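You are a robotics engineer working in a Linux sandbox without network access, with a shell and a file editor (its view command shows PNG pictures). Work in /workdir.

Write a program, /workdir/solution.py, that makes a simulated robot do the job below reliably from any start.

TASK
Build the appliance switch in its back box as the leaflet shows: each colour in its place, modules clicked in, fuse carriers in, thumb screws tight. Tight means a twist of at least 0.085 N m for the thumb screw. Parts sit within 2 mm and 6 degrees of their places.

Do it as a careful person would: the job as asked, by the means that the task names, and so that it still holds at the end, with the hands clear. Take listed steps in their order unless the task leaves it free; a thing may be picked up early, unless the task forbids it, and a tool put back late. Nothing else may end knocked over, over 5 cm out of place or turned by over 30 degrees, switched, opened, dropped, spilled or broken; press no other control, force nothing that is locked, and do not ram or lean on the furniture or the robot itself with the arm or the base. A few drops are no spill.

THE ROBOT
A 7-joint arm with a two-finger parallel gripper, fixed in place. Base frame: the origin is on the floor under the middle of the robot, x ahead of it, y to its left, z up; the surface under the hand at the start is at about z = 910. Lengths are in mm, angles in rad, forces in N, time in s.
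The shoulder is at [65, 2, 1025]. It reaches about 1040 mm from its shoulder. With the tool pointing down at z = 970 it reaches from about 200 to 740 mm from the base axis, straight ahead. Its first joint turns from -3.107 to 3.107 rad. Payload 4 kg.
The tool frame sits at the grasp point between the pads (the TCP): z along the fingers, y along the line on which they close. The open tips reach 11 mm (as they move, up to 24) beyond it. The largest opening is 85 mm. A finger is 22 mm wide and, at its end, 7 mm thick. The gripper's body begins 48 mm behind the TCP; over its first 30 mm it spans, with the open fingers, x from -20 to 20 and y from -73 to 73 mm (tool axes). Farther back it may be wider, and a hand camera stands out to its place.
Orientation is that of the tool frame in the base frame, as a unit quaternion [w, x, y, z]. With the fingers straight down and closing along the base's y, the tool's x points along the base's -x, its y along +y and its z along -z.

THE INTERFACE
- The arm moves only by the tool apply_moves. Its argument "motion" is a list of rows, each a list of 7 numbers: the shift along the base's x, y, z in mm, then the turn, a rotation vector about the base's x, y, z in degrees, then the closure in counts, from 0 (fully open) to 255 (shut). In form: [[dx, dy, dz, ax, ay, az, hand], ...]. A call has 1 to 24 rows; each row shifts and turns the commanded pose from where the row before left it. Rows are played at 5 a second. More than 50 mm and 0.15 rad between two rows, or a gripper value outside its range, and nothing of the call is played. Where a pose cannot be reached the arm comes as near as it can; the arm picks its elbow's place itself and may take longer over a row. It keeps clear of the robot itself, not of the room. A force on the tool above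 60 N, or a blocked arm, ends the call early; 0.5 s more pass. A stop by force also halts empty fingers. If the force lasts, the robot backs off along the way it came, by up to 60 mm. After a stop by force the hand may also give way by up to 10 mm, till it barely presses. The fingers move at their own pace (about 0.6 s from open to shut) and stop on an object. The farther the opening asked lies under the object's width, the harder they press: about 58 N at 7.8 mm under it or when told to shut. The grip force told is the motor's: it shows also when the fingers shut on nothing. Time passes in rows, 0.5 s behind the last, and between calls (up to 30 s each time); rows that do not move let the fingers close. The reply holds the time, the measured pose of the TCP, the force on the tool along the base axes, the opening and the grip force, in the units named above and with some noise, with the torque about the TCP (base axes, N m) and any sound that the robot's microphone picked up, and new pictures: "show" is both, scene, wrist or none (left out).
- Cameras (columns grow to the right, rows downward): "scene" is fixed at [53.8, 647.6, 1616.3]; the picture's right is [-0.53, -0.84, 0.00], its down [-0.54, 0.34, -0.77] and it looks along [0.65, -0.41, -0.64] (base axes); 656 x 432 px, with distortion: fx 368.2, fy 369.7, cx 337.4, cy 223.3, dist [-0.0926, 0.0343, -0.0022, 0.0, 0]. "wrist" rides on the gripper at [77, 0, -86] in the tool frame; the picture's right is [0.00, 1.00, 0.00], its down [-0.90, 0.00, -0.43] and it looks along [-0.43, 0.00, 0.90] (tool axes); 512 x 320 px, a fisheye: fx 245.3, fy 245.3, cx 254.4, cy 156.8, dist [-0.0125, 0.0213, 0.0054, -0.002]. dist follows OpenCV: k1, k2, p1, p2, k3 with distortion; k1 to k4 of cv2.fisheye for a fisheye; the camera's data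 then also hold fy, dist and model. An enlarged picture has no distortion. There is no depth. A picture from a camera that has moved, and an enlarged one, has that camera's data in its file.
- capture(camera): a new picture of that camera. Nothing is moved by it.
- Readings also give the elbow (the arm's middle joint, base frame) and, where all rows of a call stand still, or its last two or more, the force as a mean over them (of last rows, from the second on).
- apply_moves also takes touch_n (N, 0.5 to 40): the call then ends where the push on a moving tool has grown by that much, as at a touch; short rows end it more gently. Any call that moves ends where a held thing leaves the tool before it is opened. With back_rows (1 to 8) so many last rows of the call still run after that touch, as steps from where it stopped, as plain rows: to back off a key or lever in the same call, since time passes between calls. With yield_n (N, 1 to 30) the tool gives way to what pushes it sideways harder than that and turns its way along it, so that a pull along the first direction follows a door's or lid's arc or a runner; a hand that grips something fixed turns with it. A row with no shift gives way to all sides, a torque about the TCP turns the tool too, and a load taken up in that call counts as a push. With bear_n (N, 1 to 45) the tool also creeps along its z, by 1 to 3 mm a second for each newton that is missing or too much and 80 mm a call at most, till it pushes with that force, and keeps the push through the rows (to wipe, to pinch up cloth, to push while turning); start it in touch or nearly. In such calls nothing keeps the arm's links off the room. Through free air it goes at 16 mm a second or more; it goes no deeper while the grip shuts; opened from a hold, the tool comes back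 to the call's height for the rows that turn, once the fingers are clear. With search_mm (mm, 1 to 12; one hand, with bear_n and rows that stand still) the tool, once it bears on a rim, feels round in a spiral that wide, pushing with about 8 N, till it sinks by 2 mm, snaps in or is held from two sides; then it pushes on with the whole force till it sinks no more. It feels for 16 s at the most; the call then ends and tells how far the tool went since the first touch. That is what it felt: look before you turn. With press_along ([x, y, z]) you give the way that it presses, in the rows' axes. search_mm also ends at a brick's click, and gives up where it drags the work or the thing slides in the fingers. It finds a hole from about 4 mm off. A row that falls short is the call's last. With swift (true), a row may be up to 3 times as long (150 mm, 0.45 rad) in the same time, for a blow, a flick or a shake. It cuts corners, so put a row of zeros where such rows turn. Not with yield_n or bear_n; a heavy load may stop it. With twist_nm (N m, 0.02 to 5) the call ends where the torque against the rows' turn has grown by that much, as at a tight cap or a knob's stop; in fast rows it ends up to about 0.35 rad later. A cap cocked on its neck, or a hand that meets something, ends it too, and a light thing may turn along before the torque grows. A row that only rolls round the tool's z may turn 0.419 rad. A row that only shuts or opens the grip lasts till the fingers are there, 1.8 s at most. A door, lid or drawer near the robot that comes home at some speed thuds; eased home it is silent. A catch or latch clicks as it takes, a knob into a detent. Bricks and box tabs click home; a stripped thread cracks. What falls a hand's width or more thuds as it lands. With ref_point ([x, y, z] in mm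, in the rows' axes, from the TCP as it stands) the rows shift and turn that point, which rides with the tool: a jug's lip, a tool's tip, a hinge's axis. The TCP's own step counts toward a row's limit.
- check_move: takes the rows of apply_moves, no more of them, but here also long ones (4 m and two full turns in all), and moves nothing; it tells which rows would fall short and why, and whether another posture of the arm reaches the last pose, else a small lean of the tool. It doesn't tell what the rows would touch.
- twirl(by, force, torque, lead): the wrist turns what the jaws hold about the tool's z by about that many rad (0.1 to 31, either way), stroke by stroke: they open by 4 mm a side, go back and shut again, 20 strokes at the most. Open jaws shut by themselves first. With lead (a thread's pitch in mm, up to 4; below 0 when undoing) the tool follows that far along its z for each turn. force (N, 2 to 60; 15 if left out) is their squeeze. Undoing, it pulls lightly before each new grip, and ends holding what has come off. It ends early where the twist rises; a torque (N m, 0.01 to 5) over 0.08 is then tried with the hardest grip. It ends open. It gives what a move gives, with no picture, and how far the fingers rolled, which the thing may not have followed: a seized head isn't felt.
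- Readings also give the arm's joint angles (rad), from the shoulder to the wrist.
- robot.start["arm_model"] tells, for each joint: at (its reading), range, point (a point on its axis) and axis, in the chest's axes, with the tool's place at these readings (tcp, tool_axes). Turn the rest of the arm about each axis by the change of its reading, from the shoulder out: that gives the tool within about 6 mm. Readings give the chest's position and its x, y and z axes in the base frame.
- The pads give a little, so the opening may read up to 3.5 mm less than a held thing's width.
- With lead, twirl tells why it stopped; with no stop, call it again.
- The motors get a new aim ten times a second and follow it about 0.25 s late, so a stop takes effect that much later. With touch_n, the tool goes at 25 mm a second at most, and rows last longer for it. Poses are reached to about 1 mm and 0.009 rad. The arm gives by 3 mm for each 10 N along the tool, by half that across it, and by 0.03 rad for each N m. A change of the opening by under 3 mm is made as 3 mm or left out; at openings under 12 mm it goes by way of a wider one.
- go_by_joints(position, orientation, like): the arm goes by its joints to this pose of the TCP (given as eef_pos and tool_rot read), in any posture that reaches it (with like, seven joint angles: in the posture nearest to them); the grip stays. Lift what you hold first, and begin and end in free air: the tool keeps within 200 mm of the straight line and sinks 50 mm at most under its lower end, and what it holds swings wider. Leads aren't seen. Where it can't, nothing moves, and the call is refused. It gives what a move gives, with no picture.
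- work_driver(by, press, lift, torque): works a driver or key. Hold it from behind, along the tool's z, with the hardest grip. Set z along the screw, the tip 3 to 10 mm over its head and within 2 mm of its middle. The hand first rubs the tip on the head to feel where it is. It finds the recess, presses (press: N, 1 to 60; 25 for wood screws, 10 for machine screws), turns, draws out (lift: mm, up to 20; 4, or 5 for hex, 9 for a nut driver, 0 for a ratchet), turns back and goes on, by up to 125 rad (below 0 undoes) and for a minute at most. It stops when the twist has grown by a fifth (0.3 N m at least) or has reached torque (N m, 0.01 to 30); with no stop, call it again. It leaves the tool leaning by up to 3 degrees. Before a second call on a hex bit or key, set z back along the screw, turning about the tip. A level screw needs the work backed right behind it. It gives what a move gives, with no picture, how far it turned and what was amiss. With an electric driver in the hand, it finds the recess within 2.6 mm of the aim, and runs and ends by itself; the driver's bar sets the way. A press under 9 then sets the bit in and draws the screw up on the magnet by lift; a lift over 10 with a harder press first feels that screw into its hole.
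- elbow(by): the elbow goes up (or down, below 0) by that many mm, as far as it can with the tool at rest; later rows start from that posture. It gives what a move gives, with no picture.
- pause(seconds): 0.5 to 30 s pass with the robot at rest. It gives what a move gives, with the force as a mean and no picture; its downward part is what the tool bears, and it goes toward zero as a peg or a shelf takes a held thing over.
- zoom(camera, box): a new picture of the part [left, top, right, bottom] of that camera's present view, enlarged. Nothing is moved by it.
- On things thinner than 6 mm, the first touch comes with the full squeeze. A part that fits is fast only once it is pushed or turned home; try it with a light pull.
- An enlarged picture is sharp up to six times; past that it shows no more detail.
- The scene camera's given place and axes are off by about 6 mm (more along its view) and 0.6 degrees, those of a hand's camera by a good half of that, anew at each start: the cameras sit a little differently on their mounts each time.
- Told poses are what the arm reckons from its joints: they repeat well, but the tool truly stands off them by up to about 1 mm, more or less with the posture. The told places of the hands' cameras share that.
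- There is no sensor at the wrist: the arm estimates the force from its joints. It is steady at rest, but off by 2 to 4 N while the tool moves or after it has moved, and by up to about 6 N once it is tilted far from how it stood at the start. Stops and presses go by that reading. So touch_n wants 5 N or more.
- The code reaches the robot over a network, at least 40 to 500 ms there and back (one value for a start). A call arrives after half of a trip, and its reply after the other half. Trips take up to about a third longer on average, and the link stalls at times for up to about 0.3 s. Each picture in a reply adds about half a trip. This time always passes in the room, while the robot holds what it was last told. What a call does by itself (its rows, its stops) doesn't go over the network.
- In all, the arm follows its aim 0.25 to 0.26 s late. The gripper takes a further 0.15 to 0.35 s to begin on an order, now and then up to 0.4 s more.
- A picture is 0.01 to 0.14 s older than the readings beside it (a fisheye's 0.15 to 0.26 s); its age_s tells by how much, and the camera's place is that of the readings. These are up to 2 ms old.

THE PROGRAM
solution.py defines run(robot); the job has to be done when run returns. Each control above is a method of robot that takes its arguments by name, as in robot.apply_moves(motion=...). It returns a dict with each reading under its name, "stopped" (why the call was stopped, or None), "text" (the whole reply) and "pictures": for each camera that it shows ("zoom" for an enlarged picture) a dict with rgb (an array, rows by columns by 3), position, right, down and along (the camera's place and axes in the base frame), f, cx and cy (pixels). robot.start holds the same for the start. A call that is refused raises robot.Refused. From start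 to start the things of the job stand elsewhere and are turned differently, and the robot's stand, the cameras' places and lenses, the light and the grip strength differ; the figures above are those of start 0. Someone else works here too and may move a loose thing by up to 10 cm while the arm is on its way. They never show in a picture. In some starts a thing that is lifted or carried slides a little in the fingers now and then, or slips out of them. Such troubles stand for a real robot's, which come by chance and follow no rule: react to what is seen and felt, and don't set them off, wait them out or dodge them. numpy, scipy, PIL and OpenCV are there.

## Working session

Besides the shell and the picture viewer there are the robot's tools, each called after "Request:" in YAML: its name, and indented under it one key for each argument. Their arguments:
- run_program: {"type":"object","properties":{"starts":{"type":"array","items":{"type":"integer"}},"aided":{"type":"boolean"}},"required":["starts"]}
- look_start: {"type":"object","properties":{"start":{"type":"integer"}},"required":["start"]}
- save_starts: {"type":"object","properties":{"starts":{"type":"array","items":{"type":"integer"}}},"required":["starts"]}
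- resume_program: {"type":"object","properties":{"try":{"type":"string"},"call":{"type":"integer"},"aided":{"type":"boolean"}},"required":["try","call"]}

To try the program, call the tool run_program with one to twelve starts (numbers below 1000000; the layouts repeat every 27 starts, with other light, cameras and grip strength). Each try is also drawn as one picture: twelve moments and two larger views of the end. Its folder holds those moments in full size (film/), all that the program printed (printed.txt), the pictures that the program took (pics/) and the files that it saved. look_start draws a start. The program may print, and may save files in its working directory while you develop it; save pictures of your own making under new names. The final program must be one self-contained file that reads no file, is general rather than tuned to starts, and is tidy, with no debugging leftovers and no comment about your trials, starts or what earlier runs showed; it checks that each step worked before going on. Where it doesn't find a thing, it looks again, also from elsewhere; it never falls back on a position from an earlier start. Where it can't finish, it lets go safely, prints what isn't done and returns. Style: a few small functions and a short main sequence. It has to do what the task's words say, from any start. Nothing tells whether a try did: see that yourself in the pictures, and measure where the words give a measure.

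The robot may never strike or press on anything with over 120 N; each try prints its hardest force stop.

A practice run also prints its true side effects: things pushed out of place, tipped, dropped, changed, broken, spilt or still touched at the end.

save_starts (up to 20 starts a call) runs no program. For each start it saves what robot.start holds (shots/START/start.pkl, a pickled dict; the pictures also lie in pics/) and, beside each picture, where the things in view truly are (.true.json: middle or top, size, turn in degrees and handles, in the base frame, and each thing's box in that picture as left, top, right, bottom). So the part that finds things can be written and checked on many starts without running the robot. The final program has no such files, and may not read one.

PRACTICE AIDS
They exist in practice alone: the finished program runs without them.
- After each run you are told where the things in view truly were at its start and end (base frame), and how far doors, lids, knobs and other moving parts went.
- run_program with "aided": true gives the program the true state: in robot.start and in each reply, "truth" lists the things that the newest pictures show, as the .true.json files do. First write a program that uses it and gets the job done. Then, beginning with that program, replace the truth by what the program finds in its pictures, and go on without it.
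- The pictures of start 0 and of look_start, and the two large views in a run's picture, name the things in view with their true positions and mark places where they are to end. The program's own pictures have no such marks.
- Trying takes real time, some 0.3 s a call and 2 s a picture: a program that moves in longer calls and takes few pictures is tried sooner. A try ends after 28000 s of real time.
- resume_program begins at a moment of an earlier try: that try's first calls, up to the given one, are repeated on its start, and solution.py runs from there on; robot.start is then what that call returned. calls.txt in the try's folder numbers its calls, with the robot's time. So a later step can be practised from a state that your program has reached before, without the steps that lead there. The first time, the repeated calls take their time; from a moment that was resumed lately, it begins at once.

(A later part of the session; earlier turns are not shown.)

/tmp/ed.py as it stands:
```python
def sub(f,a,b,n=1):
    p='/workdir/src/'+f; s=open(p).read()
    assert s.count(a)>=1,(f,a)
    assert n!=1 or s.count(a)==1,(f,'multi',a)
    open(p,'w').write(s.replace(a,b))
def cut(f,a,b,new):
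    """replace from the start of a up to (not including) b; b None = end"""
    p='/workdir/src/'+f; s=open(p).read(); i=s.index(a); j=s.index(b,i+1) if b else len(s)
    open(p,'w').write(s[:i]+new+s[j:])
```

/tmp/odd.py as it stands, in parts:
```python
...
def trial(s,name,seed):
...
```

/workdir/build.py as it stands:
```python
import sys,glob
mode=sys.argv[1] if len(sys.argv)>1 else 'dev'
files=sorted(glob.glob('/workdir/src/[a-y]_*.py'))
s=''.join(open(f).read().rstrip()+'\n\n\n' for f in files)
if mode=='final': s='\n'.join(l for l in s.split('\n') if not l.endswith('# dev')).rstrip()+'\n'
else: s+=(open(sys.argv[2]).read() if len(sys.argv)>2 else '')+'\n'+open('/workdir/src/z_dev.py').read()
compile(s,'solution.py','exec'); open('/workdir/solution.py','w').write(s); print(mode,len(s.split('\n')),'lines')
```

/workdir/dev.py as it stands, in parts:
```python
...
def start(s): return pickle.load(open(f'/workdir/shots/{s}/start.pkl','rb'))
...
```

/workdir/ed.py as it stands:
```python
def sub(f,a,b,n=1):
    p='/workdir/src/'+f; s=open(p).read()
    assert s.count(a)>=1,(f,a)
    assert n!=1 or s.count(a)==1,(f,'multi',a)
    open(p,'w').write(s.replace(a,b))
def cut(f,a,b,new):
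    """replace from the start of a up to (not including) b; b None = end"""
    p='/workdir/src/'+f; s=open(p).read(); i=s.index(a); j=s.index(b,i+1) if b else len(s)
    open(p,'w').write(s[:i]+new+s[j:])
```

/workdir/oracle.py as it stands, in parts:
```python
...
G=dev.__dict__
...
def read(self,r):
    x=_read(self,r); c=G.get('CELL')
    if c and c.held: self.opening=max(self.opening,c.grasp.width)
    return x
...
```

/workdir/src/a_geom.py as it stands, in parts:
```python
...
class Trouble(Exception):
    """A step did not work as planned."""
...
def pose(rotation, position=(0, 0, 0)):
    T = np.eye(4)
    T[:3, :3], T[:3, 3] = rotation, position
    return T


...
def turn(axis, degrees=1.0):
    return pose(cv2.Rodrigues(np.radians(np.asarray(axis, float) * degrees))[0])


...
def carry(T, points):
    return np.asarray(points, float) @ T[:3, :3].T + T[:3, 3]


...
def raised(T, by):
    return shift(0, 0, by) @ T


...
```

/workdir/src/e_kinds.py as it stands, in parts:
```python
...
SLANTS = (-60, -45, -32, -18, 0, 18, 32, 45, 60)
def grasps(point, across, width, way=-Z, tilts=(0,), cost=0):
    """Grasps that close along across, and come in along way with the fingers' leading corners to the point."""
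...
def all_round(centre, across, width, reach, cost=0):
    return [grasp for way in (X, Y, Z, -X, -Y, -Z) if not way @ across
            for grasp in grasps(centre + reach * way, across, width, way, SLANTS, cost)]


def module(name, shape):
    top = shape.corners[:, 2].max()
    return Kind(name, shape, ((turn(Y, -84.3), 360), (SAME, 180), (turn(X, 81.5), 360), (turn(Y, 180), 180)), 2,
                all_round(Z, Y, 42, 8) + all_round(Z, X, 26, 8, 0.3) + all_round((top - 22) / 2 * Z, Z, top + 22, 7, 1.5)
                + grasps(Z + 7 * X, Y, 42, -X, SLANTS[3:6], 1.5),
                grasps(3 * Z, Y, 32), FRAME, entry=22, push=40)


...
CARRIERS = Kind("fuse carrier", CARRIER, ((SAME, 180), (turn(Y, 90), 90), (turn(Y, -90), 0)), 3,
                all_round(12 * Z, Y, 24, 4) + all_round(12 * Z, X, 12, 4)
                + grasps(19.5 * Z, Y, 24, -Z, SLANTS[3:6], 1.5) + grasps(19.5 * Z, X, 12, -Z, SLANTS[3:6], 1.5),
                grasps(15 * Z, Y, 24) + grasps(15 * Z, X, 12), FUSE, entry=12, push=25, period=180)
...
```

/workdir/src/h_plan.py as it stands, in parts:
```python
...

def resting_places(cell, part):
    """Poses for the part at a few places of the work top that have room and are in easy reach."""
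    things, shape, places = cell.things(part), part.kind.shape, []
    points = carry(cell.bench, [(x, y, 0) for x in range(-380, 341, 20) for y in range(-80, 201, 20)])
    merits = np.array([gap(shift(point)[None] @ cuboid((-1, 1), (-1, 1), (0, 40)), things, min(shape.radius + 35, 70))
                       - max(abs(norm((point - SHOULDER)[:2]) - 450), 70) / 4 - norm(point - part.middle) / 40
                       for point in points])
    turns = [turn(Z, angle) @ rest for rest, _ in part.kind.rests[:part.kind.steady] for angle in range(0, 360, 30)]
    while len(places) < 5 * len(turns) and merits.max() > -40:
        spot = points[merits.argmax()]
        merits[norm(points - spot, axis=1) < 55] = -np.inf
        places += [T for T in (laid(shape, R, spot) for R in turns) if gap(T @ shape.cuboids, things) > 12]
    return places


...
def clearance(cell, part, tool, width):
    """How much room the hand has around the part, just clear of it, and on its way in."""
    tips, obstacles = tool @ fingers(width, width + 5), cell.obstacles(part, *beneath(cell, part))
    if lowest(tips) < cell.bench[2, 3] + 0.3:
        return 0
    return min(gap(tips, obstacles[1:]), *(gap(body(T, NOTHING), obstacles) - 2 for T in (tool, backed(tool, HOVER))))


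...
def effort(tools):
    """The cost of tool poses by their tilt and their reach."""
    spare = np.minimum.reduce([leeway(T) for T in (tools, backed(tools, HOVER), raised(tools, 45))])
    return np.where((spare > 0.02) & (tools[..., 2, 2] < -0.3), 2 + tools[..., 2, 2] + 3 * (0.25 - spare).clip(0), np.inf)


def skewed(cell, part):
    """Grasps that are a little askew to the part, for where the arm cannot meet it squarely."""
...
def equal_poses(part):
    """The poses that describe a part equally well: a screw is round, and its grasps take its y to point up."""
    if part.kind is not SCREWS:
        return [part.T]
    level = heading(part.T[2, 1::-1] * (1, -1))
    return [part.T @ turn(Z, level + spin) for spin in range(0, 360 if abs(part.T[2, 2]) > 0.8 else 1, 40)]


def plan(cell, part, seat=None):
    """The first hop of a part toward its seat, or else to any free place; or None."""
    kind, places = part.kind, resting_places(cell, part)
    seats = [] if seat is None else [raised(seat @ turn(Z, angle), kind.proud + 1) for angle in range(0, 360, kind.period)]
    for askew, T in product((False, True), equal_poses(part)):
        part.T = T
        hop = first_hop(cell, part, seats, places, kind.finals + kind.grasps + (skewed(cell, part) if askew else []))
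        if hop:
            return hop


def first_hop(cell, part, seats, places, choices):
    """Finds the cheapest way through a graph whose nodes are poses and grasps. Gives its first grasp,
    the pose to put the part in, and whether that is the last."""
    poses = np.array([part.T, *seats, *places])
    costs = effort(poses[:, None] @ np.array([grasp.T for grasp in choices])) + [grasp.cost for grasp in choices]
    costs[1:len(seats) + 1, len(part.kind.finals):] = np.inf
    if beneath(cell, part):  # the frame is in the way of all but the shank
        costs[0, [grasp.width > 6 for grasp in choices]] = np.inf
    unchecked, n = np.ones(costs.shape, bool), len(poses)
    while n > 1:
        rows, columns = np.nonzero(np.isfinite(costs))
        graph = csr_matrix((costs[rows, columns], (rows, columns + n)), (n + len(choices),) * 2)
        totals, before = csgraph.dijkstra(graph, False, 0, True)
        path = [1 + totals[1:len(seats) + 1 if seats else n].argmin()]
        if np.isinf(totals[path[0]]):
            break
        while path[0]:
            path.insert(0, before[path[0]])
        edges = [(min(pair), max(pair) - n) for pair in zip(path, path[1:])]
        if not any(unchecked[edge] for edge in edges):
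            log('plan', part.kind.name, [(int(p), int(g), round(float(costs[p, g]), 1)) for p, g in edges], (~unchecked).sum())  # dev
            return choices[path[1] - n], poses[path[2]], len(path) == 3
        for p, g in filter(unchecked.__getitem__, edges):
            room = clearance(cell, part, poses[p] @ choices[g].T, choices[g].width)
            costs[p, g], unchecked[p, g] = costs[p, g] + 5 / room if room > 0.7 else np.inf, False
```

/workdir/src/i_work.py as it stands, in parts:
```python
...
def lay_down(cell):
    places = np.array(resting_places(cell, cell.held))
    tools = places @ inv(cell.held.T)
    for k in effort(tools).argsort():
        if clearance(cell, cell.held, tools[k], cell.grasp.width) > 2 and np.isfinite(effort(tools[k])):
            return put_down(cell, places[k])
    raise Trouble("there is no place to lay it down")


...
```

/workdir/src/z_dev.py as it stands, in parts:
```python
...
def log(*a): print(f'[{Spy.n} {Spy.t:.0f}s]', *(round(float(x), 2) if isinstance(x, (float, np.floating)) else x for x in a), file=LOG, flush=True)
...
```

```bash
sleep 120; cat /tmp/o1.txt /tmp/o2.txt | cut -c1-600
```

```text
screw_up 3 2 3 2 2 3 2 2 2 2 3 2 2 2 20
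screw 2 2 2 2 2 2 2 2 2 2 2 2 2 2 15
car_down F([170.  19.] 30 there is no way to take the fu) F([229. 132.] 14 there is no way to take the fu) F([221. 123.] 14 there is no way to take the fu) F([ 89. 166.] 30 there is no way to take the fu) F([-262.   11.] 30 there is no way to take the fu) F([160. 142.] 30 there is no way to take the fu) F([212.  40.] 11 there is no way to take the fu) F([-230.   95.] 30 there is no way to take the fu) F([-274.  -38.] 30 there is no way to take the fu) F([-326.   46.] 30 there is no way to take the fu) F([207. 152.] 30 there is no way to take the fu) F([ 39. 185.] 30 there is no way to take the
car_end F([164.  29.] 30 there is no way to take the fu) F([221. 123.] 14 there is no way to take the fu) F([211. 117.] 14 there is no way to take the fu) F([ 91. 155.] 30 there is no way to take the fu) F([-263.   -1.] 30 there is no way to take the fu) F([168. 151.] 30 there is no way to take the fu) F([209.  52.] 11 there is no way to take the fu) F([-225.   84.] 30 there is no way to take the fu) F([-270.  -27.] 30 there is no way to take the fu) F([-334.   55.] 30 there is no way to take the fu) F([196. 146.] 30 there is no way to take the fu) F([ 51. 181.] 30 there is no way to take the 
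car_side F([160.  12.] 30 there is no way to take the fu) F([238. 124.] 9 there is no way to take the fu) F([228. 113.] 8 there is no way to take the fu) F([101. 168.] 30 there is no way to take the fu) F([-250.   10.] 30 there is no way to take the fu) F([151. 151.] 30 there is no way to take the fu) F([201.  37.] 5 there is no way to take the fu) F([-220.  100.] 30 there is no way to take the fu) F([-285.  -35.] 30 there is no way to take the fu) F([-335.   38.] 30 there is no way to take the fu) F([213. 141.] 30 there is no way to take the fu) F([ 43. 196.] 30 there is no way to take the fu
car_side2 F([180.  25.] 30 there is no way to take the fu) F([220. 140.] 9 there is no way to take the fu) F([215. 133.] 8 there is no way to take the fu) F([ 77. 165.] 30 there is no way to take the fu) F([-274.   12.] 30 there is no way to take the fu) F([168. 134.] 30 there is no way to take the fu) F([224.  43.] 5 there is no way to take the fu) F([-241.   89.] 30 there is no way to take the fu) F([-262.  -42.] 30 there is no way to take the fu) F([-317.   54.] 30 there is no way to take the fu) F([201. 162.] 30 there is no way to take the fu) F([ 36. 174.] 30 there is no way to take the f
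mod_other 3 2 4 2 2 2 F([-332.   99.] 30 the red switch does not stay a) 2 2 2 2 F([203. 111.] 2 the red switch does not stay a) 2 F([-183.  124.] 30 the red switch does not stay a) 179
mod_end 2 F([231. 134.] 9 there is no way to take the re) F([223. 124.] 7 the red switch does not stay a) 3 3 2 F([-330.  101.] 30 there is no way to take the re) 2 2 2 F([209. 153.] 30 the red switch does not stay a) 2 3 5 118
```

```bash
cd /workdir && kill -- -5841 2>/dev/null; cat > /tmp/d1.py <<'E'
exec(open('/tmp/odd.py').read().split('for name in sys.argv')[0])
def lg(*a): print(*a)
G['log']=lg
_fh=first_hop
def fh(cell,part,seats,places,choices):
    poses=np.array([part.T,*seats,*places])
    costs=effort(poses[:,None]@np.array([g.T for g in choices]))
    print(len(places),np.isfinite(costs[0]).sum(),np.isfinite(costs[1:3,:4]),[round(clearance(cell,part,poses[0]@choices[g].T,choices[g].width),1) for g in np.nonzero(np.isfinite(costs[0]))[0]][:40])
    print([round(clearance(cell,part,poses[1]@choices[g].T,choices[g].width),1) for g in range(4)])
    r=_fh(cell,part,seats,places,choices); sys.exit()
G['first_hop']=fh
print(trial(0,'car_side',0))
E
./rx /tmp/d1.py
```

```text
180 23 [[ True  True  True False]
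 [ True  True False  True]] [np.float64(-46.4), np.float64(-29.5), np.float64(-43.8), np.float64(-8.6), np.float64(-24.9), np.float64(4.5), np.float64(3.5), np.float64(23.1), np.float64(15.0), np.float64(24.4), np.float64(21.5), np.float64(21.5), np.float64(17.8), np.float64(10.5), 0, 0, 0, 0, 0, 0, 0, 0, 0]
[np.float64(4.0), np.float64(4.0), np.float64(4.0), np.float64(4.0)]
```

```bash
cd /workdir && python3 - <<'E'
from ed import *
sub('e_kinds.py','''def module(name''','''def edgeways(centre, across, width):
    """Grasps that come in over the edges of a small part, by which it can be rolled onto its next side."""
    ways = [carry(turn(across, angle), np.roll(across, 1)) for angle in range(45, 360, 90)]
    return [grasp for way in ways for grasp in grasps(centre - 3.5 * way, across, width, way, (-13, 0, 13))]


def module(name''')
sub('e_kinds.py','''                all_round(12 * Z, Y, 24, 4) + all_round(12 * Z, X, 12, 4)
''','''                all_round(12 * Z, Y, 24, 4) + all_round(12 * Z, X, 12, 4) + edgeways(12 * Z, Y, 24) + edgeways(12 * Z, X, 12)
''')
E
cat > /tmp/d1.py <<'E'
exec(open('/tmp/odd.py').read().split('for name in sys.argv')[0])
def lg(*a):
    if a[0] in('plan','TROUBLE','put down'): print(*a)
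G['log']=lg; G['ATTEMPTS']=1
print(trial(13,'mod_other',13))
print(trial(6,'mod_end',6))
print(trial(9,'mod_end',10))
E
(./rx /tmp/odd.py car_down car_end car_side car_side2 > /tmp/o1.txt 2>&1 &  ./rx /tmp/d1.py > /tmp/o2.txt 2>&1; wait); cat /tmp/o1.txt /tmp/o2.txt | cut -c1-300
```

```text
car_down 4 F([229. 132.] 14 there is no way to take the fu) 4 4 3 3 3 3 3 F([-326.   46.] 30 there is no way to take the fu) 3 F([ 39. 185.] 30 there is no way to take the fu) F([104. 100.] 5 there is no way to take the fu) F([122. 106.] 21 there is no way to take the fu) 55
car_end 2 F([221. 123.] 14 there is no way to take the fu) F([211. 117.] 14 there is no way to take the fu) F([ 91. 155.] 30 there is no way to take the fu) F([-263.   -1.] 30 there is no way to take the fu) 2 F([209.  52.] 11 there is no way to take the fu) F([-225.   84.] 30 there is no way to tak
car_side 2 3 3 2 3 2 3 3 2 3 3 3 3 3 24
car_side2 3 3 3 3 2 3 2 2 3 3 2 3 2 3 27
plan fuse carrier [(0, 137, 1.9), (1, 137, 1.2)] 129
plan fuse carrier [(0, 137, 1.9), (1, 137, 1.2)] 129
put down fuse carrier -3.9999999999998863 [160. -40.   0.   0.   0.  90.]
plan fuse module [(0, 45, 1.4), (5, 45, 1.2)] 52
plan fuse module [(0, 45, 1.4), (5, 45, 1.2)] 52
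put down fuse module -3.9999999999998295 [-316.55  -38.01   12.94 -104.27  -27.94 -115.2 ]
plan blue switch [(0, 47, 1.2), (28, 47, 1.2)] 83
plan blue switch [(0, 47, 1.2), (28, 47, 1.2)] 83
put down blue switch -3.999999999999858 [-257.76   60.     12.94  120.79   -0.    133.45]
plan blue switch [(0, 47, 1.2), (28, 47, 1.2)] 177
plan blue switch [(0, 47, 1.2), (28, 47, 1.2)] 177
put down blue switch -3.9999999999998828 [-257.76   60.     12.94  120.79   -0.    133.45]
plan blue switch [(0, 47, 1.2), (28, 47, 1.2)] 177
plan blue switch [(0, 47, 1.2), (28, 47, 1.2)] 177
put down blue switch -3.9999999999998828 [-257.76   60.     12.94  120.79   -0.    133.45]
plan blue switch [(0, 47, 1.2), (28, 47, 1.2)] 177
plan blue switch [(0, 47, 1.2), (28, 47, 1.2)] 177
put down blue switch -3.9999999999998828 [-257.76   60.     12.94  120.79   -0.    133.45]
plan blue switch [(0, 47, 1.2), (28, 47, 1.2)] 177
plan blue switch [(0, 47, 1.2), (28, 47, 1.2)] 177
put down blue switch -3.9999999999998828 [-257.76   60.     12.94  120.79   -0.    133.45]
plan blue switch [(0, 47, 1.2), (28, 47, 1.2)] 177
plan blue switch [(0, 47, 1.2), (28, 47, 1.2)] 177
put down blue switch -3.9999999999998828 [-257.76   60.     12.94  120.79   -0.    133.45]
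plan blue switch [(0, 47, 1.2), (28, 47, 1.2)] 177
plan blue switch [(0, 47, 1.2), (28, 47, 1.2)] 177
put down blue switch -3.9999999999998828 [-257.76   60.     12.94  120.79   -0.    133.45]
TROUBLE the red switch does not stay as it is put 
F([-183.  124.] 30 the red switch does not stay a)
plan blue switch [(0, 45, 1.6), (10, 45, 1.2)] 114
plan blue switch [(0, 45, 1.6), (10, 45, 1.2)] 114
put down blue switch -3.9999999999998392 [157.76 -60.    12.94  -0.   -84.3   -0.  ]
plan green switch [(0, 41, 1.5), (4, 41, 1.4)] 150
plan green switch [(0, 41, 1.5), (4, 41, 1.4)] 150
put down green switch -3.9999999999998863 [-337.76  -80.     12.94  120.79   -0.    133.45]
TROUBLE there is no way to take the red switch 
F([-330.  101.] 30 there is no way to take the re)
plan red switch [(0, 198, 3.1), (77, 198, 4.3), (77, 42, 1.3), (92, 42, 1.8), (92, 1, 1.2), (1, 1, 2.3)] 391
put down red switch -3.9999999999999427 [-377.76  -80.     12.94  120.79   -0.    133.45]
plan red switch [(0, 42, 1.3), (20, 42, 1.8), (20, 1, 1.2), (1, 1, 2.3)] 160
put down red switch -3.999999999999746 [-380.  -80.   22.   -0.   -0.  -90.]
plan red switch [(0, 1, 1.2), (1, 1, 2.3)] 4
3
```

```bash
cd /workdir && python3 - <<'E'
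from ed import *
sub('h_plan.py','''def resting_places(cell, part):
    """Poses for the part at a few places of the work top that have room and are in easy reach."""
    things, shape, places = cell.things(part), part.kind.shape, []''','''def resting_places(cell, part, near, *rests):
    """Poses for the part, in its steady rests and these, at a few places that have room and are in easy reach."""
    things, shape, places = cell.things(part), part.kind.shape, []''')
sub('h_plan.py','norm(point - part.middle) / 40','norm(point - near) / 40')
sub('h_plan.py','''    turns = [turn(Z, angle) @ rest for rest, _ in part.kind.rests[:part.kind.steady] for angle in range(0, 360, 30)]''',
'''    rests += tuple(rest for rest, _ in part.kind.rests[:part.kind.steady])
    turns = [turn(Z, angle) @ rest for rest in rests for angle in range(0, 360, 30)]''')
cut('h_plan.py','def plan(','def first_hop','''def plan(cell, part, seat=None):
    """The first hop of a part toward its seat, or else to a free place some way off; or None."""
    kind = part.kind
    seats = [] if seat is None else [raised(seat @ turn(Z, angle), kind.proud + 1) for angle in range(0, 360, kind.period)]
    for awkward in (False, True):  # the second round allows skewed grasps, and laying it down as it lies
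        places = [T for T in resting_places(cell, part, part.middle, *[pose(part.T[:3, :3])] * awkward)
                  if seats or norm((T - part.T)[:3, 3]) > 80]
        for part.T in equal_poses(part):
            hop = first_hop(cell, part, seats, places, kind.finals + kind.grasps + skewed(cell, part) * awkward)
            if hop:
                return hop


''')
sub('i_work.py','resting_places(cell, cell.held)','resting_places(cell, cell.held, cell.arm.T[:3, 3])')
E
(timeout 550 ./rx /tmp/odd.py car_down car_end mod_down > /tmp/o1.txt 2>&1 &  timeout 550 ./rx /tmp/odd.py mod_other mod_end mod_up frame_down > /tmp/o2.txt 2>&1; wait); cat /tmp/o1.txt /tmp/o2.txt | cut -c1-400
```

```text
car_down 4 4 4 4 3 3 3 3 3 4 3 4 4 4 52
car_end 2 3 3 3 3 2 3 3 2 2 3 3 3 3 31
mod_down F([-130.   37.] 17 there is no way to take the fu) F([229. 132.] 7 there is no way to take the fu) F([221. 123.] 7 there is no way to take the fu) F([ 89. 166.] 30 there is no way to take the fu) F([-262.   11.] 30 there is no way to take the fu) F([160. 142.] 30 there is no way to take the fu) F([-330.   99.] 30 there is no way to take the fu) F([-230.   95.] 30 there is no way to take t
mod_other 3 2 4 2 3 2 3 2 2 3 3 3 2 3 27
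mod_end 2 3 3 3 3 2 3 3 2 3 3 3 3 3 32
mod_up 2 2 1 1 1 2 2 1 1 1 1 2 1 2 10
frame_down F([270. 204.] 28 there is no way to take the gr) F([-310. -112.] 30 the grid frame does not stay a) F([196. 122.] 13 the grid frame does not stay a) F([159. 102.] 3 the grid frame does not stay a) F([198. 133.] 17 the grid frame does not stay a) F([-220.  -72.] 28 the grid frame does not stay a) F([-322.  137.] 30 there is no way to take the gr) F([ 84. 193.] 5 the grid frame does not s
```

```bash
cd /workdir && python3 - <<'E'
from ed import *
cut('e_kinds.py','def edgeways(','def module(','''def edgeways(centre, across, width, reach):
    """Grasps that come in over the edges of a part, by which it can be rolled onto its next side."""
    ways = [carry(turn(across, angle), np.roll(across, 1)) for angle in range(45, 360, 90)]
    return [grasp for way in ways for grasp in grasps(centre + reach * way, across, width, way, (-13, 0, 13), 1)]


''')
sub('e_kinds.py',''' + edgeways(12 * Z, Y, 24) + edgeways(12 * Z, X, 12)
''','''
                + edgeways(12 * Z, Y, 24, -3.5) + edgeways(12 * Z, X, 12, -3.5)
''')
sub('e_kinds.py','+ grasps(Z + 7 * X, Y, 42, -X, SLANTS[3:6], 1.5),','+ grasps(Z + 7 * X, Y, 42, -X, SLANTS[3:6], 1.5) + edgeways(Z, Y, 42, 4),')
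E
(timeout 550 ./rx /tmp/odd.py mod_down > /tmp/o1.txt 2>&1 &  timeout 550 python3 oracle.py 0 8 11 5,20 7,33 9,41 > /tmp/o2.txt 2>&1; wait); cat /tmp/o1.txt /tmp/o2.txt | cut -c1-400
```

```text
mod_down 3 3 4 4 3 4 3 4 4 4 3 3 3 3 38
0 None hops 28 sim 727 cpu 14
8 None hops 33 sim 816 cpu 16
11 None hops 36 sim 830 cpu 18
5 20 hops 32 sim 784 cpu 15
7 33 hops 29 sim 793 cpu 16
9 41 hops 32 sim 764 cpu 14
```

```bash
cd /workdir && grep -h -A2 "left the" runs/017_start*/log.txt | cut -c1-330 | head -16; cat runs/017_start4/printed.txt | tail -5 | cut -c1-300; ls runs/017_start4
```

```text
[335 688s] TROUBLE the move was stopped: stopped in row 5: the held thing left the tool; the commanded pose is now the measured one
[336 689s]    . ('apply_moves', {}, 6) [565.1, 274.6, 1050.9] F [-0.1, -0.7, 0.4] op 33.6 q3 0.89 
[337 692s]    . ('go_by_joints', {}, 0) [565.1, 274.9, 1050.8] F [-0.7, -0.7, 0.7] op 33.6 q3 0.03 
--
[49 102s] TROUBLE the move was stopped: stopped in row 6: the held thing left the tool; the commanded pose is now the measured one
[50 103s]    . ('apply_moves', {}, 2) [497.0, 296.8, 1037.9] F [0.2, -1.3, -0.8] op 52.5 q3 -0.43 
[51 108s]    . ('apply_moves', {}, 19) [557.9, 297.8, 1135.3] F [-0.4, 0.2, -0.2] op 85.3 q3 -0.29 
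Stopped, as no thumb screw was found. Not fitted: thumb screw, fuse carrier, fuse carrier, fuse carrier, fuse carrier
calls.pkl
calls.txt
film
film.png
log.txt
pics
printed.txt
solution.py
states.pkl
```

```bash
cd /workdir && cat > inj.py <<'E'
class Injector:
    """dev: lets the held part fall during some carries to the box"""
    def __init__(s, robot):
        s.robot, s.start, s.Refused = robot, robot.start, robot.Refused
        s.rng = np.random.default_rng(int(robot.start['pictures']['wrist']['rgb'].sum()) % 9999); s.done = set()
    def __getattr__(s, name): return getattr(s.robot, name)
    def apply_moves(s, motion, **kw):
        c = CELL; step = sum(p.seated for p in c.parts) - 1
        if c.held and not kw and step in INJECT and step not in s.done:
            P = carry(inv(c.bench), carry(c.arm.aim @ c.held.T, c.held.kind.shape.middle) + np.cumsum(np.array(motion)[:, :3], 0))
            ok = np.nonzero((abs(P[:, :2]) < 105).all(1) & (P[:, 2] > 75))[0]
            if len(ok):
                k = int(s.rng.choice(ok[:4])); s.done.add(step); h = motion[0][6]
                log('INJECT', c.held.kind.name, P[k])
                s.robot.apply_moves(motion=motion[:k + 1])
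                r = s.robot.apply_moves(motion=[[0] * 6 + [max(0, h - 50)]] * 4 + [[0] * 6 + [h]] * 4)
                return dict(r, stopped='the held thing left the tool')
        return s.robot.apply_moves(motion=motion, **kw)
_run0 = run
def run(robot): _run0(Injector(robot))
E
(echo "INJECT = {3, 4}; del STEPS[5:]; _missing = missing; ALL = [k for k, _ in STEPS]"; cat inj.py) > /tmp/extra.py
grep -n "STEPS" src/*.py | cut -c1-170
```

```text
src/e_kinds.py:99:STEPS = ([(FRAMES, shift(0, y, LEVEL - 8)) for y in (ROW_Y, -ROW_Y)]
src/g_sight.py:124:        if sum(p.kind is sign[0] and p.seated for p in cell.parts) < max(1, sum(kind is sign[0] for kind, _ in STEPS)):
src/g_sight.py:133:    return [sign for sign in SIGNS if count((p.kind for p in cell.parts), sign[0]) < count((k for k, _ in STEPS), sign[0])]
src/j_main.py:61:    cell, steps = Cell(robot), list(STEPS)
```

```bash
cd /workdir && cat >> inj.py <<'E'
_fit_part = fit_part
def fit_part(cell, kind, seat):
    if sum(p.seated for p in cell.parts) - 1 >= LAST: raise Trouble('test over')
    _fit_part(cell, kind, seat)
E
(echo "INJECT = {2, 3, 4}; LAST = 5"; cat inj.py) > /tmp/extra.py; python3 build.py dev /tmp/extra.py
```

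```text
dev 1608 lines
```

Request:
run_program:
  starts: [1,2,5,8]
  aided: true

```text
start 1: the program ran to its end; ended at 819 s after 422 calls; force stops 0; side effects: none; picture: runs/018_start1/film.png
truly, at the start (base frame, mm): grid frame middle [547.0, -57.0, 914.0], turned 24.0 degrees; grid frame middle [701.0, -36.0, 914.0], turned 176.0 degrees; fuse carrier middle [716.0, 416.0, 922.0], turned 138.0 degrees; fuse carrier middle [690.0, 30.0, 922.0], turned -150.0 degrees; fuse carrier middle [479.0, 241.0, 922.0], turned -145.0 degrees; fuse carrier middle [757.0, 244.0, 922.0], turned -50.0 degrees; face plate middle [543.0, -185.0, 936.0], turned -90.0 degrees; red switch module middle [686.0, 208.0, 923.0], turned 85.0 degrees; fuse module middle [591.0, 215.0, 923.0], turned -97.0 degrees; blue switch module middle [589.0, 382.0, 923.0], turned -78.0 degrees; fuse module middle [695.0, 136.0, 923.0], turned 149.0 degrees; green switch module middle [622.0, 286.0, 923.0], turned 176.0 degrees; fuse module middle [728.0, 358.0, 923.0], turned 52.0 degrees; yellow switch module middle [497.0, 491.0, 923.0], turned 91.0 degrees; fuse module middle [627.0, 458.0, 923.0], turned 93.0 degrees; thumb screw middle [699.0, -257.0, 917.0], turned -141.0 degrees
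truly, at the end (base frame, mm): grid frame middle [547.0, 99.0, 956.0], turned 90.0 degrees; grid frame middle [610.0, 99.0, 956.0], turned 90.0 degrees; fuse carrier middle [716.0, 416.0, 922.0], turned 138.0 degrees; fuse carrier middle [690.0, 30.0, 922.0], turned -150.0 degrees; fuse carrier middle [479.0, 241.0, 922.0], turned -145.0 degrees; fuse carrier middle [757.0, 244.0, 922.0], turned -50.0 degrees; face plate middle [543.0, -185.0, 936.0], turned -90.0 degrees; red switch module middle [610.0, 142.0, 958.0], turned -90.0 degrees; fuse module middle [613.0, 246.0, 923.0], turned -132.0 degrees; blue switch module middle [610.0, 86.0, 958.0], turned -90.0 degrees; fuse module middle [695.0, 136.0, 923.0], turned 149.0 degrees; green switch module middle [548.0, 142.0, 958.0], turned -90.0 degrees; fuse module middle [728.0, 358.0, 923.0], turned 52.0 degrees; yellow switch module middle [497.0, 491.0, 923.0], turned 91.0 degrees; fuse module middle [627.0, 462.0, 923.0], turned 93.0 degrees; thumb screw middle [699.0, -257.0, 917.0], turned -141.0 degrees
Stopped, as test over. Not fitted: yellow switch, fuse module, fuse module, fuse module, fuse module, face plate, thumb screw, thumb screw, fuse carrier, fuse carrier, fuse carrier, fuse carrier

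start 2: the program ran to its end; ended at 792 s after 416 calls; force stops 0; side effects: none; picture: runs/018_start2/film.png
truly, at the start (base frame, mm): grid frame middle [500.0, 11.0, 914.0], turned 4.0 degrees; grid frame middle [673.0, -40.0, 914.0], turned 16.0 degrees; fuse carrier middle [412.0, 157.0, 922.0], turned 146.0 degrees; fuse carrier middle [407.0, 357.0, 922.0], turned -146.0 degrees; fuse carrier middle [448.0, 462.0, 922.0], turned 90.0 degrees; fuse carrier middle [640.0, 128.0, 922.0], turned -110.0 degrees; face plate middle [493.0, -135.0, 936.0], turned -90.0 degrees; red switch module middle [603.0, 509.0, 923.0], turned -80.0 degrees; fuse module middle [669.0, 336.0, 923.0], turned 106.0 degrees; blue switch module middle [425.0, 258.0, 923.0], turned 44.0 degrees; fuse module middle [645.0, 242.0, 923.0], turned -121.0 degrees; green switch module middle [511.0, 491.0, 923.0], turned 60.0 degrees; fuse module middle [518.0, 415.0, 923.0], turned -75.0 degrees; yellow switch module middle [521.0, 323.0, 923.0], turned -152.0 degrees; fuse module middle [596.0, 325.0, 923.0], turned 15.0 degrees; thumb screw middle [397.0, -105.0, 917.0], turned 95.0 degrees
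truly, at the end (base frame, mm): grid frame middle [560.0, 149.0, 956.0], turned 90.0 degrees; grid frame middle [498.0, 150.0, 956.0], turned 90.0 degrees; fuse carrier middle [412.0, 157.0, 922.0], turned 146.0 degrees; fuse carrier middle [421.0, 372.0, 916.0], turned -133.0 degrees; fuse carrier middle [448.0, 462.0, 922.0], turned 90.0 degrees; fuse carrier middle [640.0, 128.0, 922.0], turned -110.0 degrees; face plate middle [493.0, -135.0, 936.0], turned -90.0 degrees; red switch module middle [560.0, 192.0, 958.0], turned -91.0 degrees; fuse module middle [669.0, 336.0, 923.0], turned 106.0 degrees; blue switch module middle [560.0, 136.0, 958.0], turned -90.0 degrees; fuse module middle [647.0, 242.0, 923.0], turned -118.0 degrees; green switch module middle [498.0, 192.0, 958.0], turned -90.0 degrees; fuse module middle [518.0, 415.0, 923.0], turned -75.0 degrees; yellow switch module middle [522.0, 324.0, 923.0], turned -149.0 degrees; fuse module middle [598.0, 327.0, 923.0], turned 17.0 degrees; thumb screw middle [397.0, -105.0, 917.0], turned 95.0 degrees
Stopped, as test over. Not fitted: yellow switch, fuse module, fuse module, fuse module, fuse module, face plate, thumb screw, thumb screw, fuse carrier, fuse carrier, fuse carrier, fuse carrier

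start 5: the program ran to its end; ended at 737 s after 372 calls; force stops 0; side effects: grid switch red on the floor; picture: runs/018_start5/film.png
truly, at the start (base frame, mm): grid frame middle [629.0, -133.0, 914.0], turned -10.0 degrees; grid frame middle [802.0, -222.0, 914.0], turned 173.0 degrees; fuse carrier middle [749.0, 139.0, 922.0], turned -45.0 degrees; fuse carrier middle [470.0, 300.0, 922.0], turned 106.0 degrees; fuse carrier middle [483.0, 342.0, 922.0], turned 51.0 degrees; fuse carrier middle [550.0, 133.0, 922.0], turned -25.0 degrees; face plate middle [543.0, -285.0, 936.0], turned -90.0 degrees; red switch module middle [456.0, -123.0, 923.0], turned 8.0 degrees; fuse module middle [716.0, -26.0, 923.0], turned 43.0 degrees; blue switch module middle [657.0, 130.0, 923.0], turned 12.0 degrees; fuse module middle [565.0, 349.0, 923.0], turned -122.0 degrees; green switch module middle [727.0, 290.0, 923.0], turned 88.0 degrees; fuse module middle [818.0, 319.0, 923.0], turned 138.0 degrees; yellow switch module middle [635.0, 328.0, 923.0], turned -27.0 degrees; fuse module middle [638.0, 210.0, 923.0], turned 112.0 degrees; thumb screw middle [731.0, -90.0, 917.0], turned 21.0 degrees
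truly, at the end (base frame, mm): grid frame middle [609.0, 0.0, 956.0], turned -90.0 degrees; grid frame middle [547.0, 0.0, 956.0], turned 90.0 degrees; fuse carrier middle [749.0, 139.0, 922.0], turned -45.0 degrees; fuse carrier middle [470.0, 300.0, 922.0], turned 106.0 degrees; fuse carrier middle [483.0, 342.0, 922.0], turned 51.0 degrees; fuse carrier middle [550.0, 133.0, 922.0], turned -25.0 degrees; face plate middle [543.0, -285.0, 936.0], turned -90.0 degrees; red switch module middle [328.0, -75.0, 20.0], turned 14.0 degrees; fuse module middle [716.0, -26.0, 923.0], turned 43.0 degrees; blue switch module middle [657.0, 130.0, 923.0], turned 12.0 degrees; fuse module middle [565.0, 349.0, 923.0], turned -122.0 degrees; green switch module middle [727.0, 290.0, 923.0], turned 88.0 degrees; fuse module middle [818.0, 319.0, 923.0], turned 138.0 degrees; yellow switch module middle [635.0, 328.0, 923.0], turned -27.0 degrees; fuse module middle [638.0, 210.0, 923.0], turned 112.0 degrees; thumb screw middle [731.0, -90.0, 917.0], turned 21.0 degrees
Stopped, as no red switch was found. Not fitted: red switch, blue switch, green switch, yellow switch, fuse module, fuse module, fuse module, fuse module, face plate, thumb screw, thumb screw, fuse carrier, fuse carrier, fuse carrier, fuse carrier

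start 8: the program ran to its end; ended at 695 s after 379 calls; force stops 0; side effects: none; picture: runs/018_start8/film.png
truly, at the start (base frame, mm): grid frame middle [541.0, -165.0, 914.0], turned -22.0 degrees; grid frame middle [713.0, -136.0, 914.0], turned -8.0 degrees; fuse carrier middle [753.0, -55.0, 922.0], turned 9.0 degrees; fuse carrier middle [505.0, 309.0, 922.0], turned -2.0 degrees; fuse carrier middle [682.0, 191.0, 922.0], turned -72.0 degrees; fuse carrier middle [605.0, 154.0, 922.0], turned 101.0 degrees; face plate middle [543.0, -285.0, 936.0], turned -90.0 degrees; red switch module middle [740.0, 30.0, 923.0], turned 106.0 degrees; fuse module middle [770.0, 284.0, 923.0], turned 163.0 degrees; blue switch module middle [562.0, 216.0, 923.0], turned 48.0 degrees; fuse module middle [622.0, 316.0, 923.0], turned 154.0 degrees; green switch module middle [636.0, 246.0, 923.0], turned 164.0 degrees; fuse module middle [479.0, 381.0, 923.0], turned -122.0 degrees; yellow switch module middle [478.0, 206.0, 923.0], turned 40.0 degrees; fuse module middle [557.0, 362.0, 923.0], turned 101.0 degrees; thumb screw middle [660.0, -132.0, 922.0], turned 74.0 degrees
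truly, at the end (base frame, mm): grid frame middle [548.0, 0.0, 956.0], turned 90.0 degrees; grid frame middle [610.0, 0.0, 956.0], turned -90.0 degrees; fuse carrier middle [753.0, -55.0, 922.0], turned 9.0 degrees; fuse carrier middle [505.0, 309.0, 922.0], turned -2.0 degrees; fuse carrier middle [682.0, 191.0, 922.0], turned -72.0 degrees; fuse carrier middle [617.0, 230.0, 922.0], turned 67.0 degrees; face plate middle [544.0, -286.0, 938.0], turned -91.0 degrees; red switch module middle [610.0, 42.0, 958.0], turned -90.0 degrees; fuse module middle [770.0, 284.0, 923.0], turned 163.0 degrees; blue switch module middle [610.0, -14.0, 958.0], turned -90.0 degrees; fuse module middle [622.0, 316.0, 923.0], turned 154.0 degrees; green switch module middle [548.0, 42.0, 958.0], turned -90.0 degrees; fuse module middle [479.0, 381.0, 923.0], turned -122.0 degrees; yellow switch module middle [476.0, 206.0, 923.0], turned 40.0 degrees; fuse module middle [557.0, 362.0, 923.0], turned 101.0 degrees; thumb screw middle [694.0, 88.0, 917.0], turned -153.0 degrees
Stopped, as test over. Not fitted: yellow switch, fuse module, fuse module, fuse module, fuse module, face plate, thumb screw, thumb screw, fuse carrier, fuse carrier, fuse carrier, fuse carrier
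```

```bash
cd /workdir; for s in 1 2 5 8; do echo "== $s"; grep -E "INJECT|TROUBLE|rummag|fallen" runs/018_start$s/log.txt | cut -c1-170 | head -22; done
```

```text
== 1
[116 230s] INJECT red switch [-104.17    2.81   95.47]
[118 238s] TROUBLE the move was stopped: the held thing left the tool 
[121 242s] rummage module 0.02 [-88.86 -77.19  26.14]
[179 355s] TROUBLE the move was stopped: stopped in row 7: the held thing left the tool; the commanded pose is now the measured one 
[182 359s] rummage module 0.02 [-99.99 -87.57   6.04]
[224 438s] INJECT blue switch [-100.97  -12.46  110.66]
[226 447s] TROUBLE the move was stopped: the held thing left the tool 
[229 450s] rummage module 0.01 [-88.5  -72.99  25.8 ]
[319 630s] INJECT green switch [-89.76 -28.37  95.72]
[321 635s] TROUBLE the move was stopped: the held thing left the tool 
[324 638s] rummage module 0.01 [-22.38  58.99  51.68]
[361 700s] TROUBLE the move was stopped: stopped in row 18: the held thing left the tool; the commanded pose is now the measured one 
[364 706s] rummage module 0.01 [-65.65 -32.67  57.34]
== 2
[100 195s] INJECT red switch [-100.18   95.38   83.37]
[102 202s] TROUBLE the move was stopped: the held thing left the tool 
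[106 210s] rummage module 0.28 [-98.7    9.63   6.86]
[110 216s] rummaged [0.63, 0.63, 0.63, 0.62]
[110 216s]   fallen red switch [-118.7   14.9   12.1] up [ 1.  -0.   0.1] m 0.00 s 0.00 (0.86, 192) | red sw err [ 0.3 -0.9 -0.8]
[112 229s] rummage thumb screw 0.33 [-97.2   30.9    7.01]
[116 235s] rummaged [0.22, 0.24, 0.24, 0.25]
[198 393s] INJECT blue switch [-98.98 -44.66 108.22]
[200 398s] TROUBLE the move was stopped: the held thing left the tool 
[203 402s] rummage module 0.04 [-96.79 -76.63   6.31]
[254 485s] TROUBLE the move was stopped: stopped in row 10: the held thing left the tool; the commanded pose is now the measured one 
[258 495s] rummage module 0.04 [-96.67 -77.3    6.25]
[348 668s] INJECT green switch [-97.22 -53.77  94.92]
[350 676s] TROUBLE the move was stopped: the held thing left the tool 
[353 679s] rummage module 0.01 [-14.45 -43.94  28.41]
== 5
[73 152s] TROUBLE the move was stopped: stopped in row 20: the held thing left the tool; the commanded pose is now the measured one 
[76 156s] rummage grid frame 0.05 [48.05 60.77 30.  ]
[104 215s] INJECT red switch [-23.86 -99.01 106.82]
[106 221s] TROUBLE the move was stopped: the held thing left the tool 
[109 227s] rummage module 0.02 [11.41 61.69 29.81]
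[133 268s] rummage module 1.0 [-101.36  -53.91   18.48]
[137 275s] rummaged []
[137 275s] TROUBLE no red switch was found 
[140 284s] rummage module 0.02 [15.11 61.02 29.78]
[162 324s] rummage module 1.0 [215.18  82.02   6.77]
[166 332s] rummaged []
[166 332s] TROUBLE no red switch was found 
[170 345s] rummage module 0.06 [ 7.44  0.1  30.08]
[192 386s] rummage module 1.0 [-110.6   -55.75    5.48]
[196 394s] rummaged []
[196 394s] TROUBLE no red switch was found 
[199 403s] rummage module 0.03 [ 6.35 -0.38 29.74]
[221 440s] rummage module 1.0 [-310.36  -38.51    6.54]
[225 449s] rummaged []
[225 449s] TROUBLE no red switch was found 
[228 458s] rummage module 0.06 [17.73 60.77 30.23]
[250 498s] rummage module 1.0 [-131.65  -53.7     5.98]
== 8
[112 191s] INJECT red switch [-65.8   94.71  82.9 ]
[114 196s] TROUBLE the move was stopped: the held thing left the tool 
[117 200s] rummage module 0.04 [-106.21  -77.92    6.45]
[168 291s] INJECT blue switch [-55.85  22.73 122.27]
[170 297s] TROUBLE the move was stopped: the held thing left the tool 
[173 301s] rummage module 0.02 [-24.66  36.31  56.88]
[238 424s] TROUBLE the green switch could not be gripped 
[256 459s] TROUBLE the green switch could not be gripped 
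[272 489s] TROUBLE the green switch could not be gripped 
[289 521s] TROUBLE the green switch could not be gripped 
[305 552s] TROUBLE the green switch could not be gripped 
[341 627s] INJECT green switch [-100.8   -25.63   95.18]
[343 632s] TROUBLE the move was stopped: the held thing left the tool 
[346 637s] rummage module 0.06 [47.65  0.23 30.16]
```

```bash
cd /workdir && for s in 1 2 8; do echo "== $s"; grep -E "off middle|stands|pressed|pushed|\] host" runs/018_start$s/log.txt | cut -c1-110 | head -24; done
```

```text
== 1
[73 145s] host [ 0.12  0.17 -0.36  0.01 -0.01  0.1 ] 0.71
[76 151s] pushed -0.19 [ 0.37  0.2   0.19 -0.1   0.26 -0.03] False
[77 152s] off middle [ 0.46  0.26 -0.45]
[81 158s] stands grid frame [ 0.66 -0.42 -0.54 -0.19 -0.23  0.01] 0.91
[89 174s] host [ 0.32  0.21 -0.09 -0.05 -0.    0.11] 0.75
[93 182s] pushed -0.6 [ 0.22 -0.23  0.61 -0.01  0.27 -0.08] False
[94 184s] off middle [ 0.49 -0.1  -0.6 ]
[98 189s] stands grid frame [ 0.76 -0.72 -0.91 -0.48 -0.05 -0.04] 0.86
[161 319s] host [ 0.15  0.2  -0.19  0.   -0.    0.04] 0.84
[165 328s] pushed -1.09 [-0.22 -0.34  1.1   1.28 -0.53 -0.12] True
[166 330s] off middle [-0.32  1.07 -1.28]
[167 330s] off middle [-0.32  1.07 -1.28]
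[168 331s] off middle [-0.25  1.07 -1.28]
[172 340s] stands red switch [-0.02  1.17  0.77  1.   -0.32  0.07] 0.69
[279 543s] host [ 0.36  0.19 -0.1  -0.   -0.01 -0.16] 0.8
[283 551s] pushed -1.05 [-0.33 -1.1   1.05  1.04 -0.76 -0.19] True
[284 553s] off middle [-0.3   1.78 -1.15]
[285 554s] off middle [-0.22  1.7  -1.15]
[286 555s] off middle [-0.22  1.7  -1.15]
[290 564s] stands blue switch [ 0.08  1.69 -0.03 -0.01  0.64  0.08] 0.64
[410 799s] host [ 0.48 -0.42 -0.1   0.   -0.    0.1 ] 0.89
[414 807s] pushed -1.11 [-0.09 -1.27  1.11  1.   -0.65  0.06] True
[415 809s] off middle [-0.01  1.35 -1.2 ]
[416 810s] off middle [ 0.08  1.25 -1.2 ]
== 2
[69 135s] host [-0.24  0.    0.13 -0.04  0.01  0.12] 0.66
[72 141s] pushed -0.74 [ 0.3   0.8   0.73 -0.    0.32  0.02] False
[73 143s] off middle [ 0.46 -0.26 -0.71]
[77 148s] stands grid frame [ 0.19 -0.58 -0.01  0.18  0.23 -0.19] 0.84
[85 166s] host [ 0.34  0.06 -0.24 -0.03  0.03  0.09] 0.66
[88 172s] pushed -0.08 [ 0.77 -0.54  0.33  0.14  0.38 -0.12] False
[89 174s] off middle [ 0.05  0.35 -0.21]
[93 179s] stands grid frame [-0.07 -0.4   0.03 -0.27 -0.08  0.1 ] 0.79
[165 327s] host [ 0.23 -0.73 -0.07  0.    0.01 -0.22] 0.85
[169 335s] pushed -1.15 [-0.32 -1.47  1.15  0.6  -0.71 -0.07] True
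[170 337s] off middle [-0.45  0.94 -1.32]
[171 338s] off middle [-0.45  0.94 -1.22]
[172 338s] off middle [-0.45  0.94 -1.22]
[176 347s] stands red switch [-0.35  1.14  1.92 -0.47 -0.15 -0.68] 0.68
[179 355s] pressed 0.94
[319 610s] host [ 0.28  0.53 -0.03  0.01 -0.02  0.05] 0.84
[323 618s] pushed -0.64 [-0.42 -0.47  0.64  0.45 -0.39 -0.1 ] True
[324 620s] off middle [-0.29  1.17 -0.66]
[325 620s] off middle [-0.29  1.17 -0.66]
[326 621s] off middle [-0.29  1.17 -0.66]
[330 630s] stands blue switch [-0.46  1.32  0.71 -0.43  0.69 -0.43] 0.66
[404 772s] host [ 0.07 -0.78 -0.12 -0.    0.    0.02] 0.87
[408 780s] pushed -1.24 [ 0.51 -1.23  1.24  0.51 -0.64 -0.27] True
[409 781s] off middle [ 0.2   0.7  -1.35]
== 8
[81 137s] host [-0.15 -0.05 -0.12 -0.06  0.    0.02] 0.7
[85 144s] pushed -0.68 [ 0.73 -0.24  0.68  0.07  0.44 -0.21] False
[86 146s] off middle [ 0.12 -0.25 -0.5 ]
[90 149s] stands grid frame [-0.04 -0.13  0.15 -0.08 -0.37  0.28] 0.76
[98 167s] host [ 0.11 -0.11 -0.18  0.    0.01  0.02] 0.69
[101 172s] pushed -0.21 [0.87 0.47 0.5  0.14 0.07 0.1 ] False
[102 174s] off middle [-0.1  -0.67 -0.4 ]
[106 178s] stands grid frame [ 0.13 -0.49  0.2   0.23  1.    0.15] 0.79
[151 260s] host [ 0.2  -0.68 -0.    0.    0.    0.21] 0.9
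[155 267s] pushed -0.9 [-0.12 -1.16  0.9   1.43 -0.23  0.07] True
[156 268s] off middle [-0.14  1.22 -0.79]
[157 269s] off middle [-0.04  1.15 -0.79]
[158 270s] off middle [-0.04  1.12 -0.79]
[162 276s] stands red switch [-0.2   1.17  0.66  0.02 -0.1   0.13] 0.78
[221 393s] host [ 0.06  0.28 -0.09 -0.    0.   -0.27] 0.85
[225 401s] pushed -1.21 [-0.05 -0.86  1.21  0.97 -0.13 -0.03] True
[226 402s] off middle [-0.08  1.67 -1.19]
[227 403s] off middle [-0.08  1.67 -1.19]
[228 404s] off middle [-0.08  1.57 -1.19]
[232 410s] stands blue switch [-0.24  1.52  0.91  0.3  -0.45 -0.29] 0.83
[367 677s] host [ 0.43  0.1  -0.19 -0.   -0.01 -0.05] 0.92
[371 685s] pushed -0.94 [-0.29 -0.98  0.94  0.75 -0.31 -0.29] True
[372 686s] off middle [-0.05  1.43 -1.13]
[373 687s] off middle [-0.07  1.43 -1.13]
```

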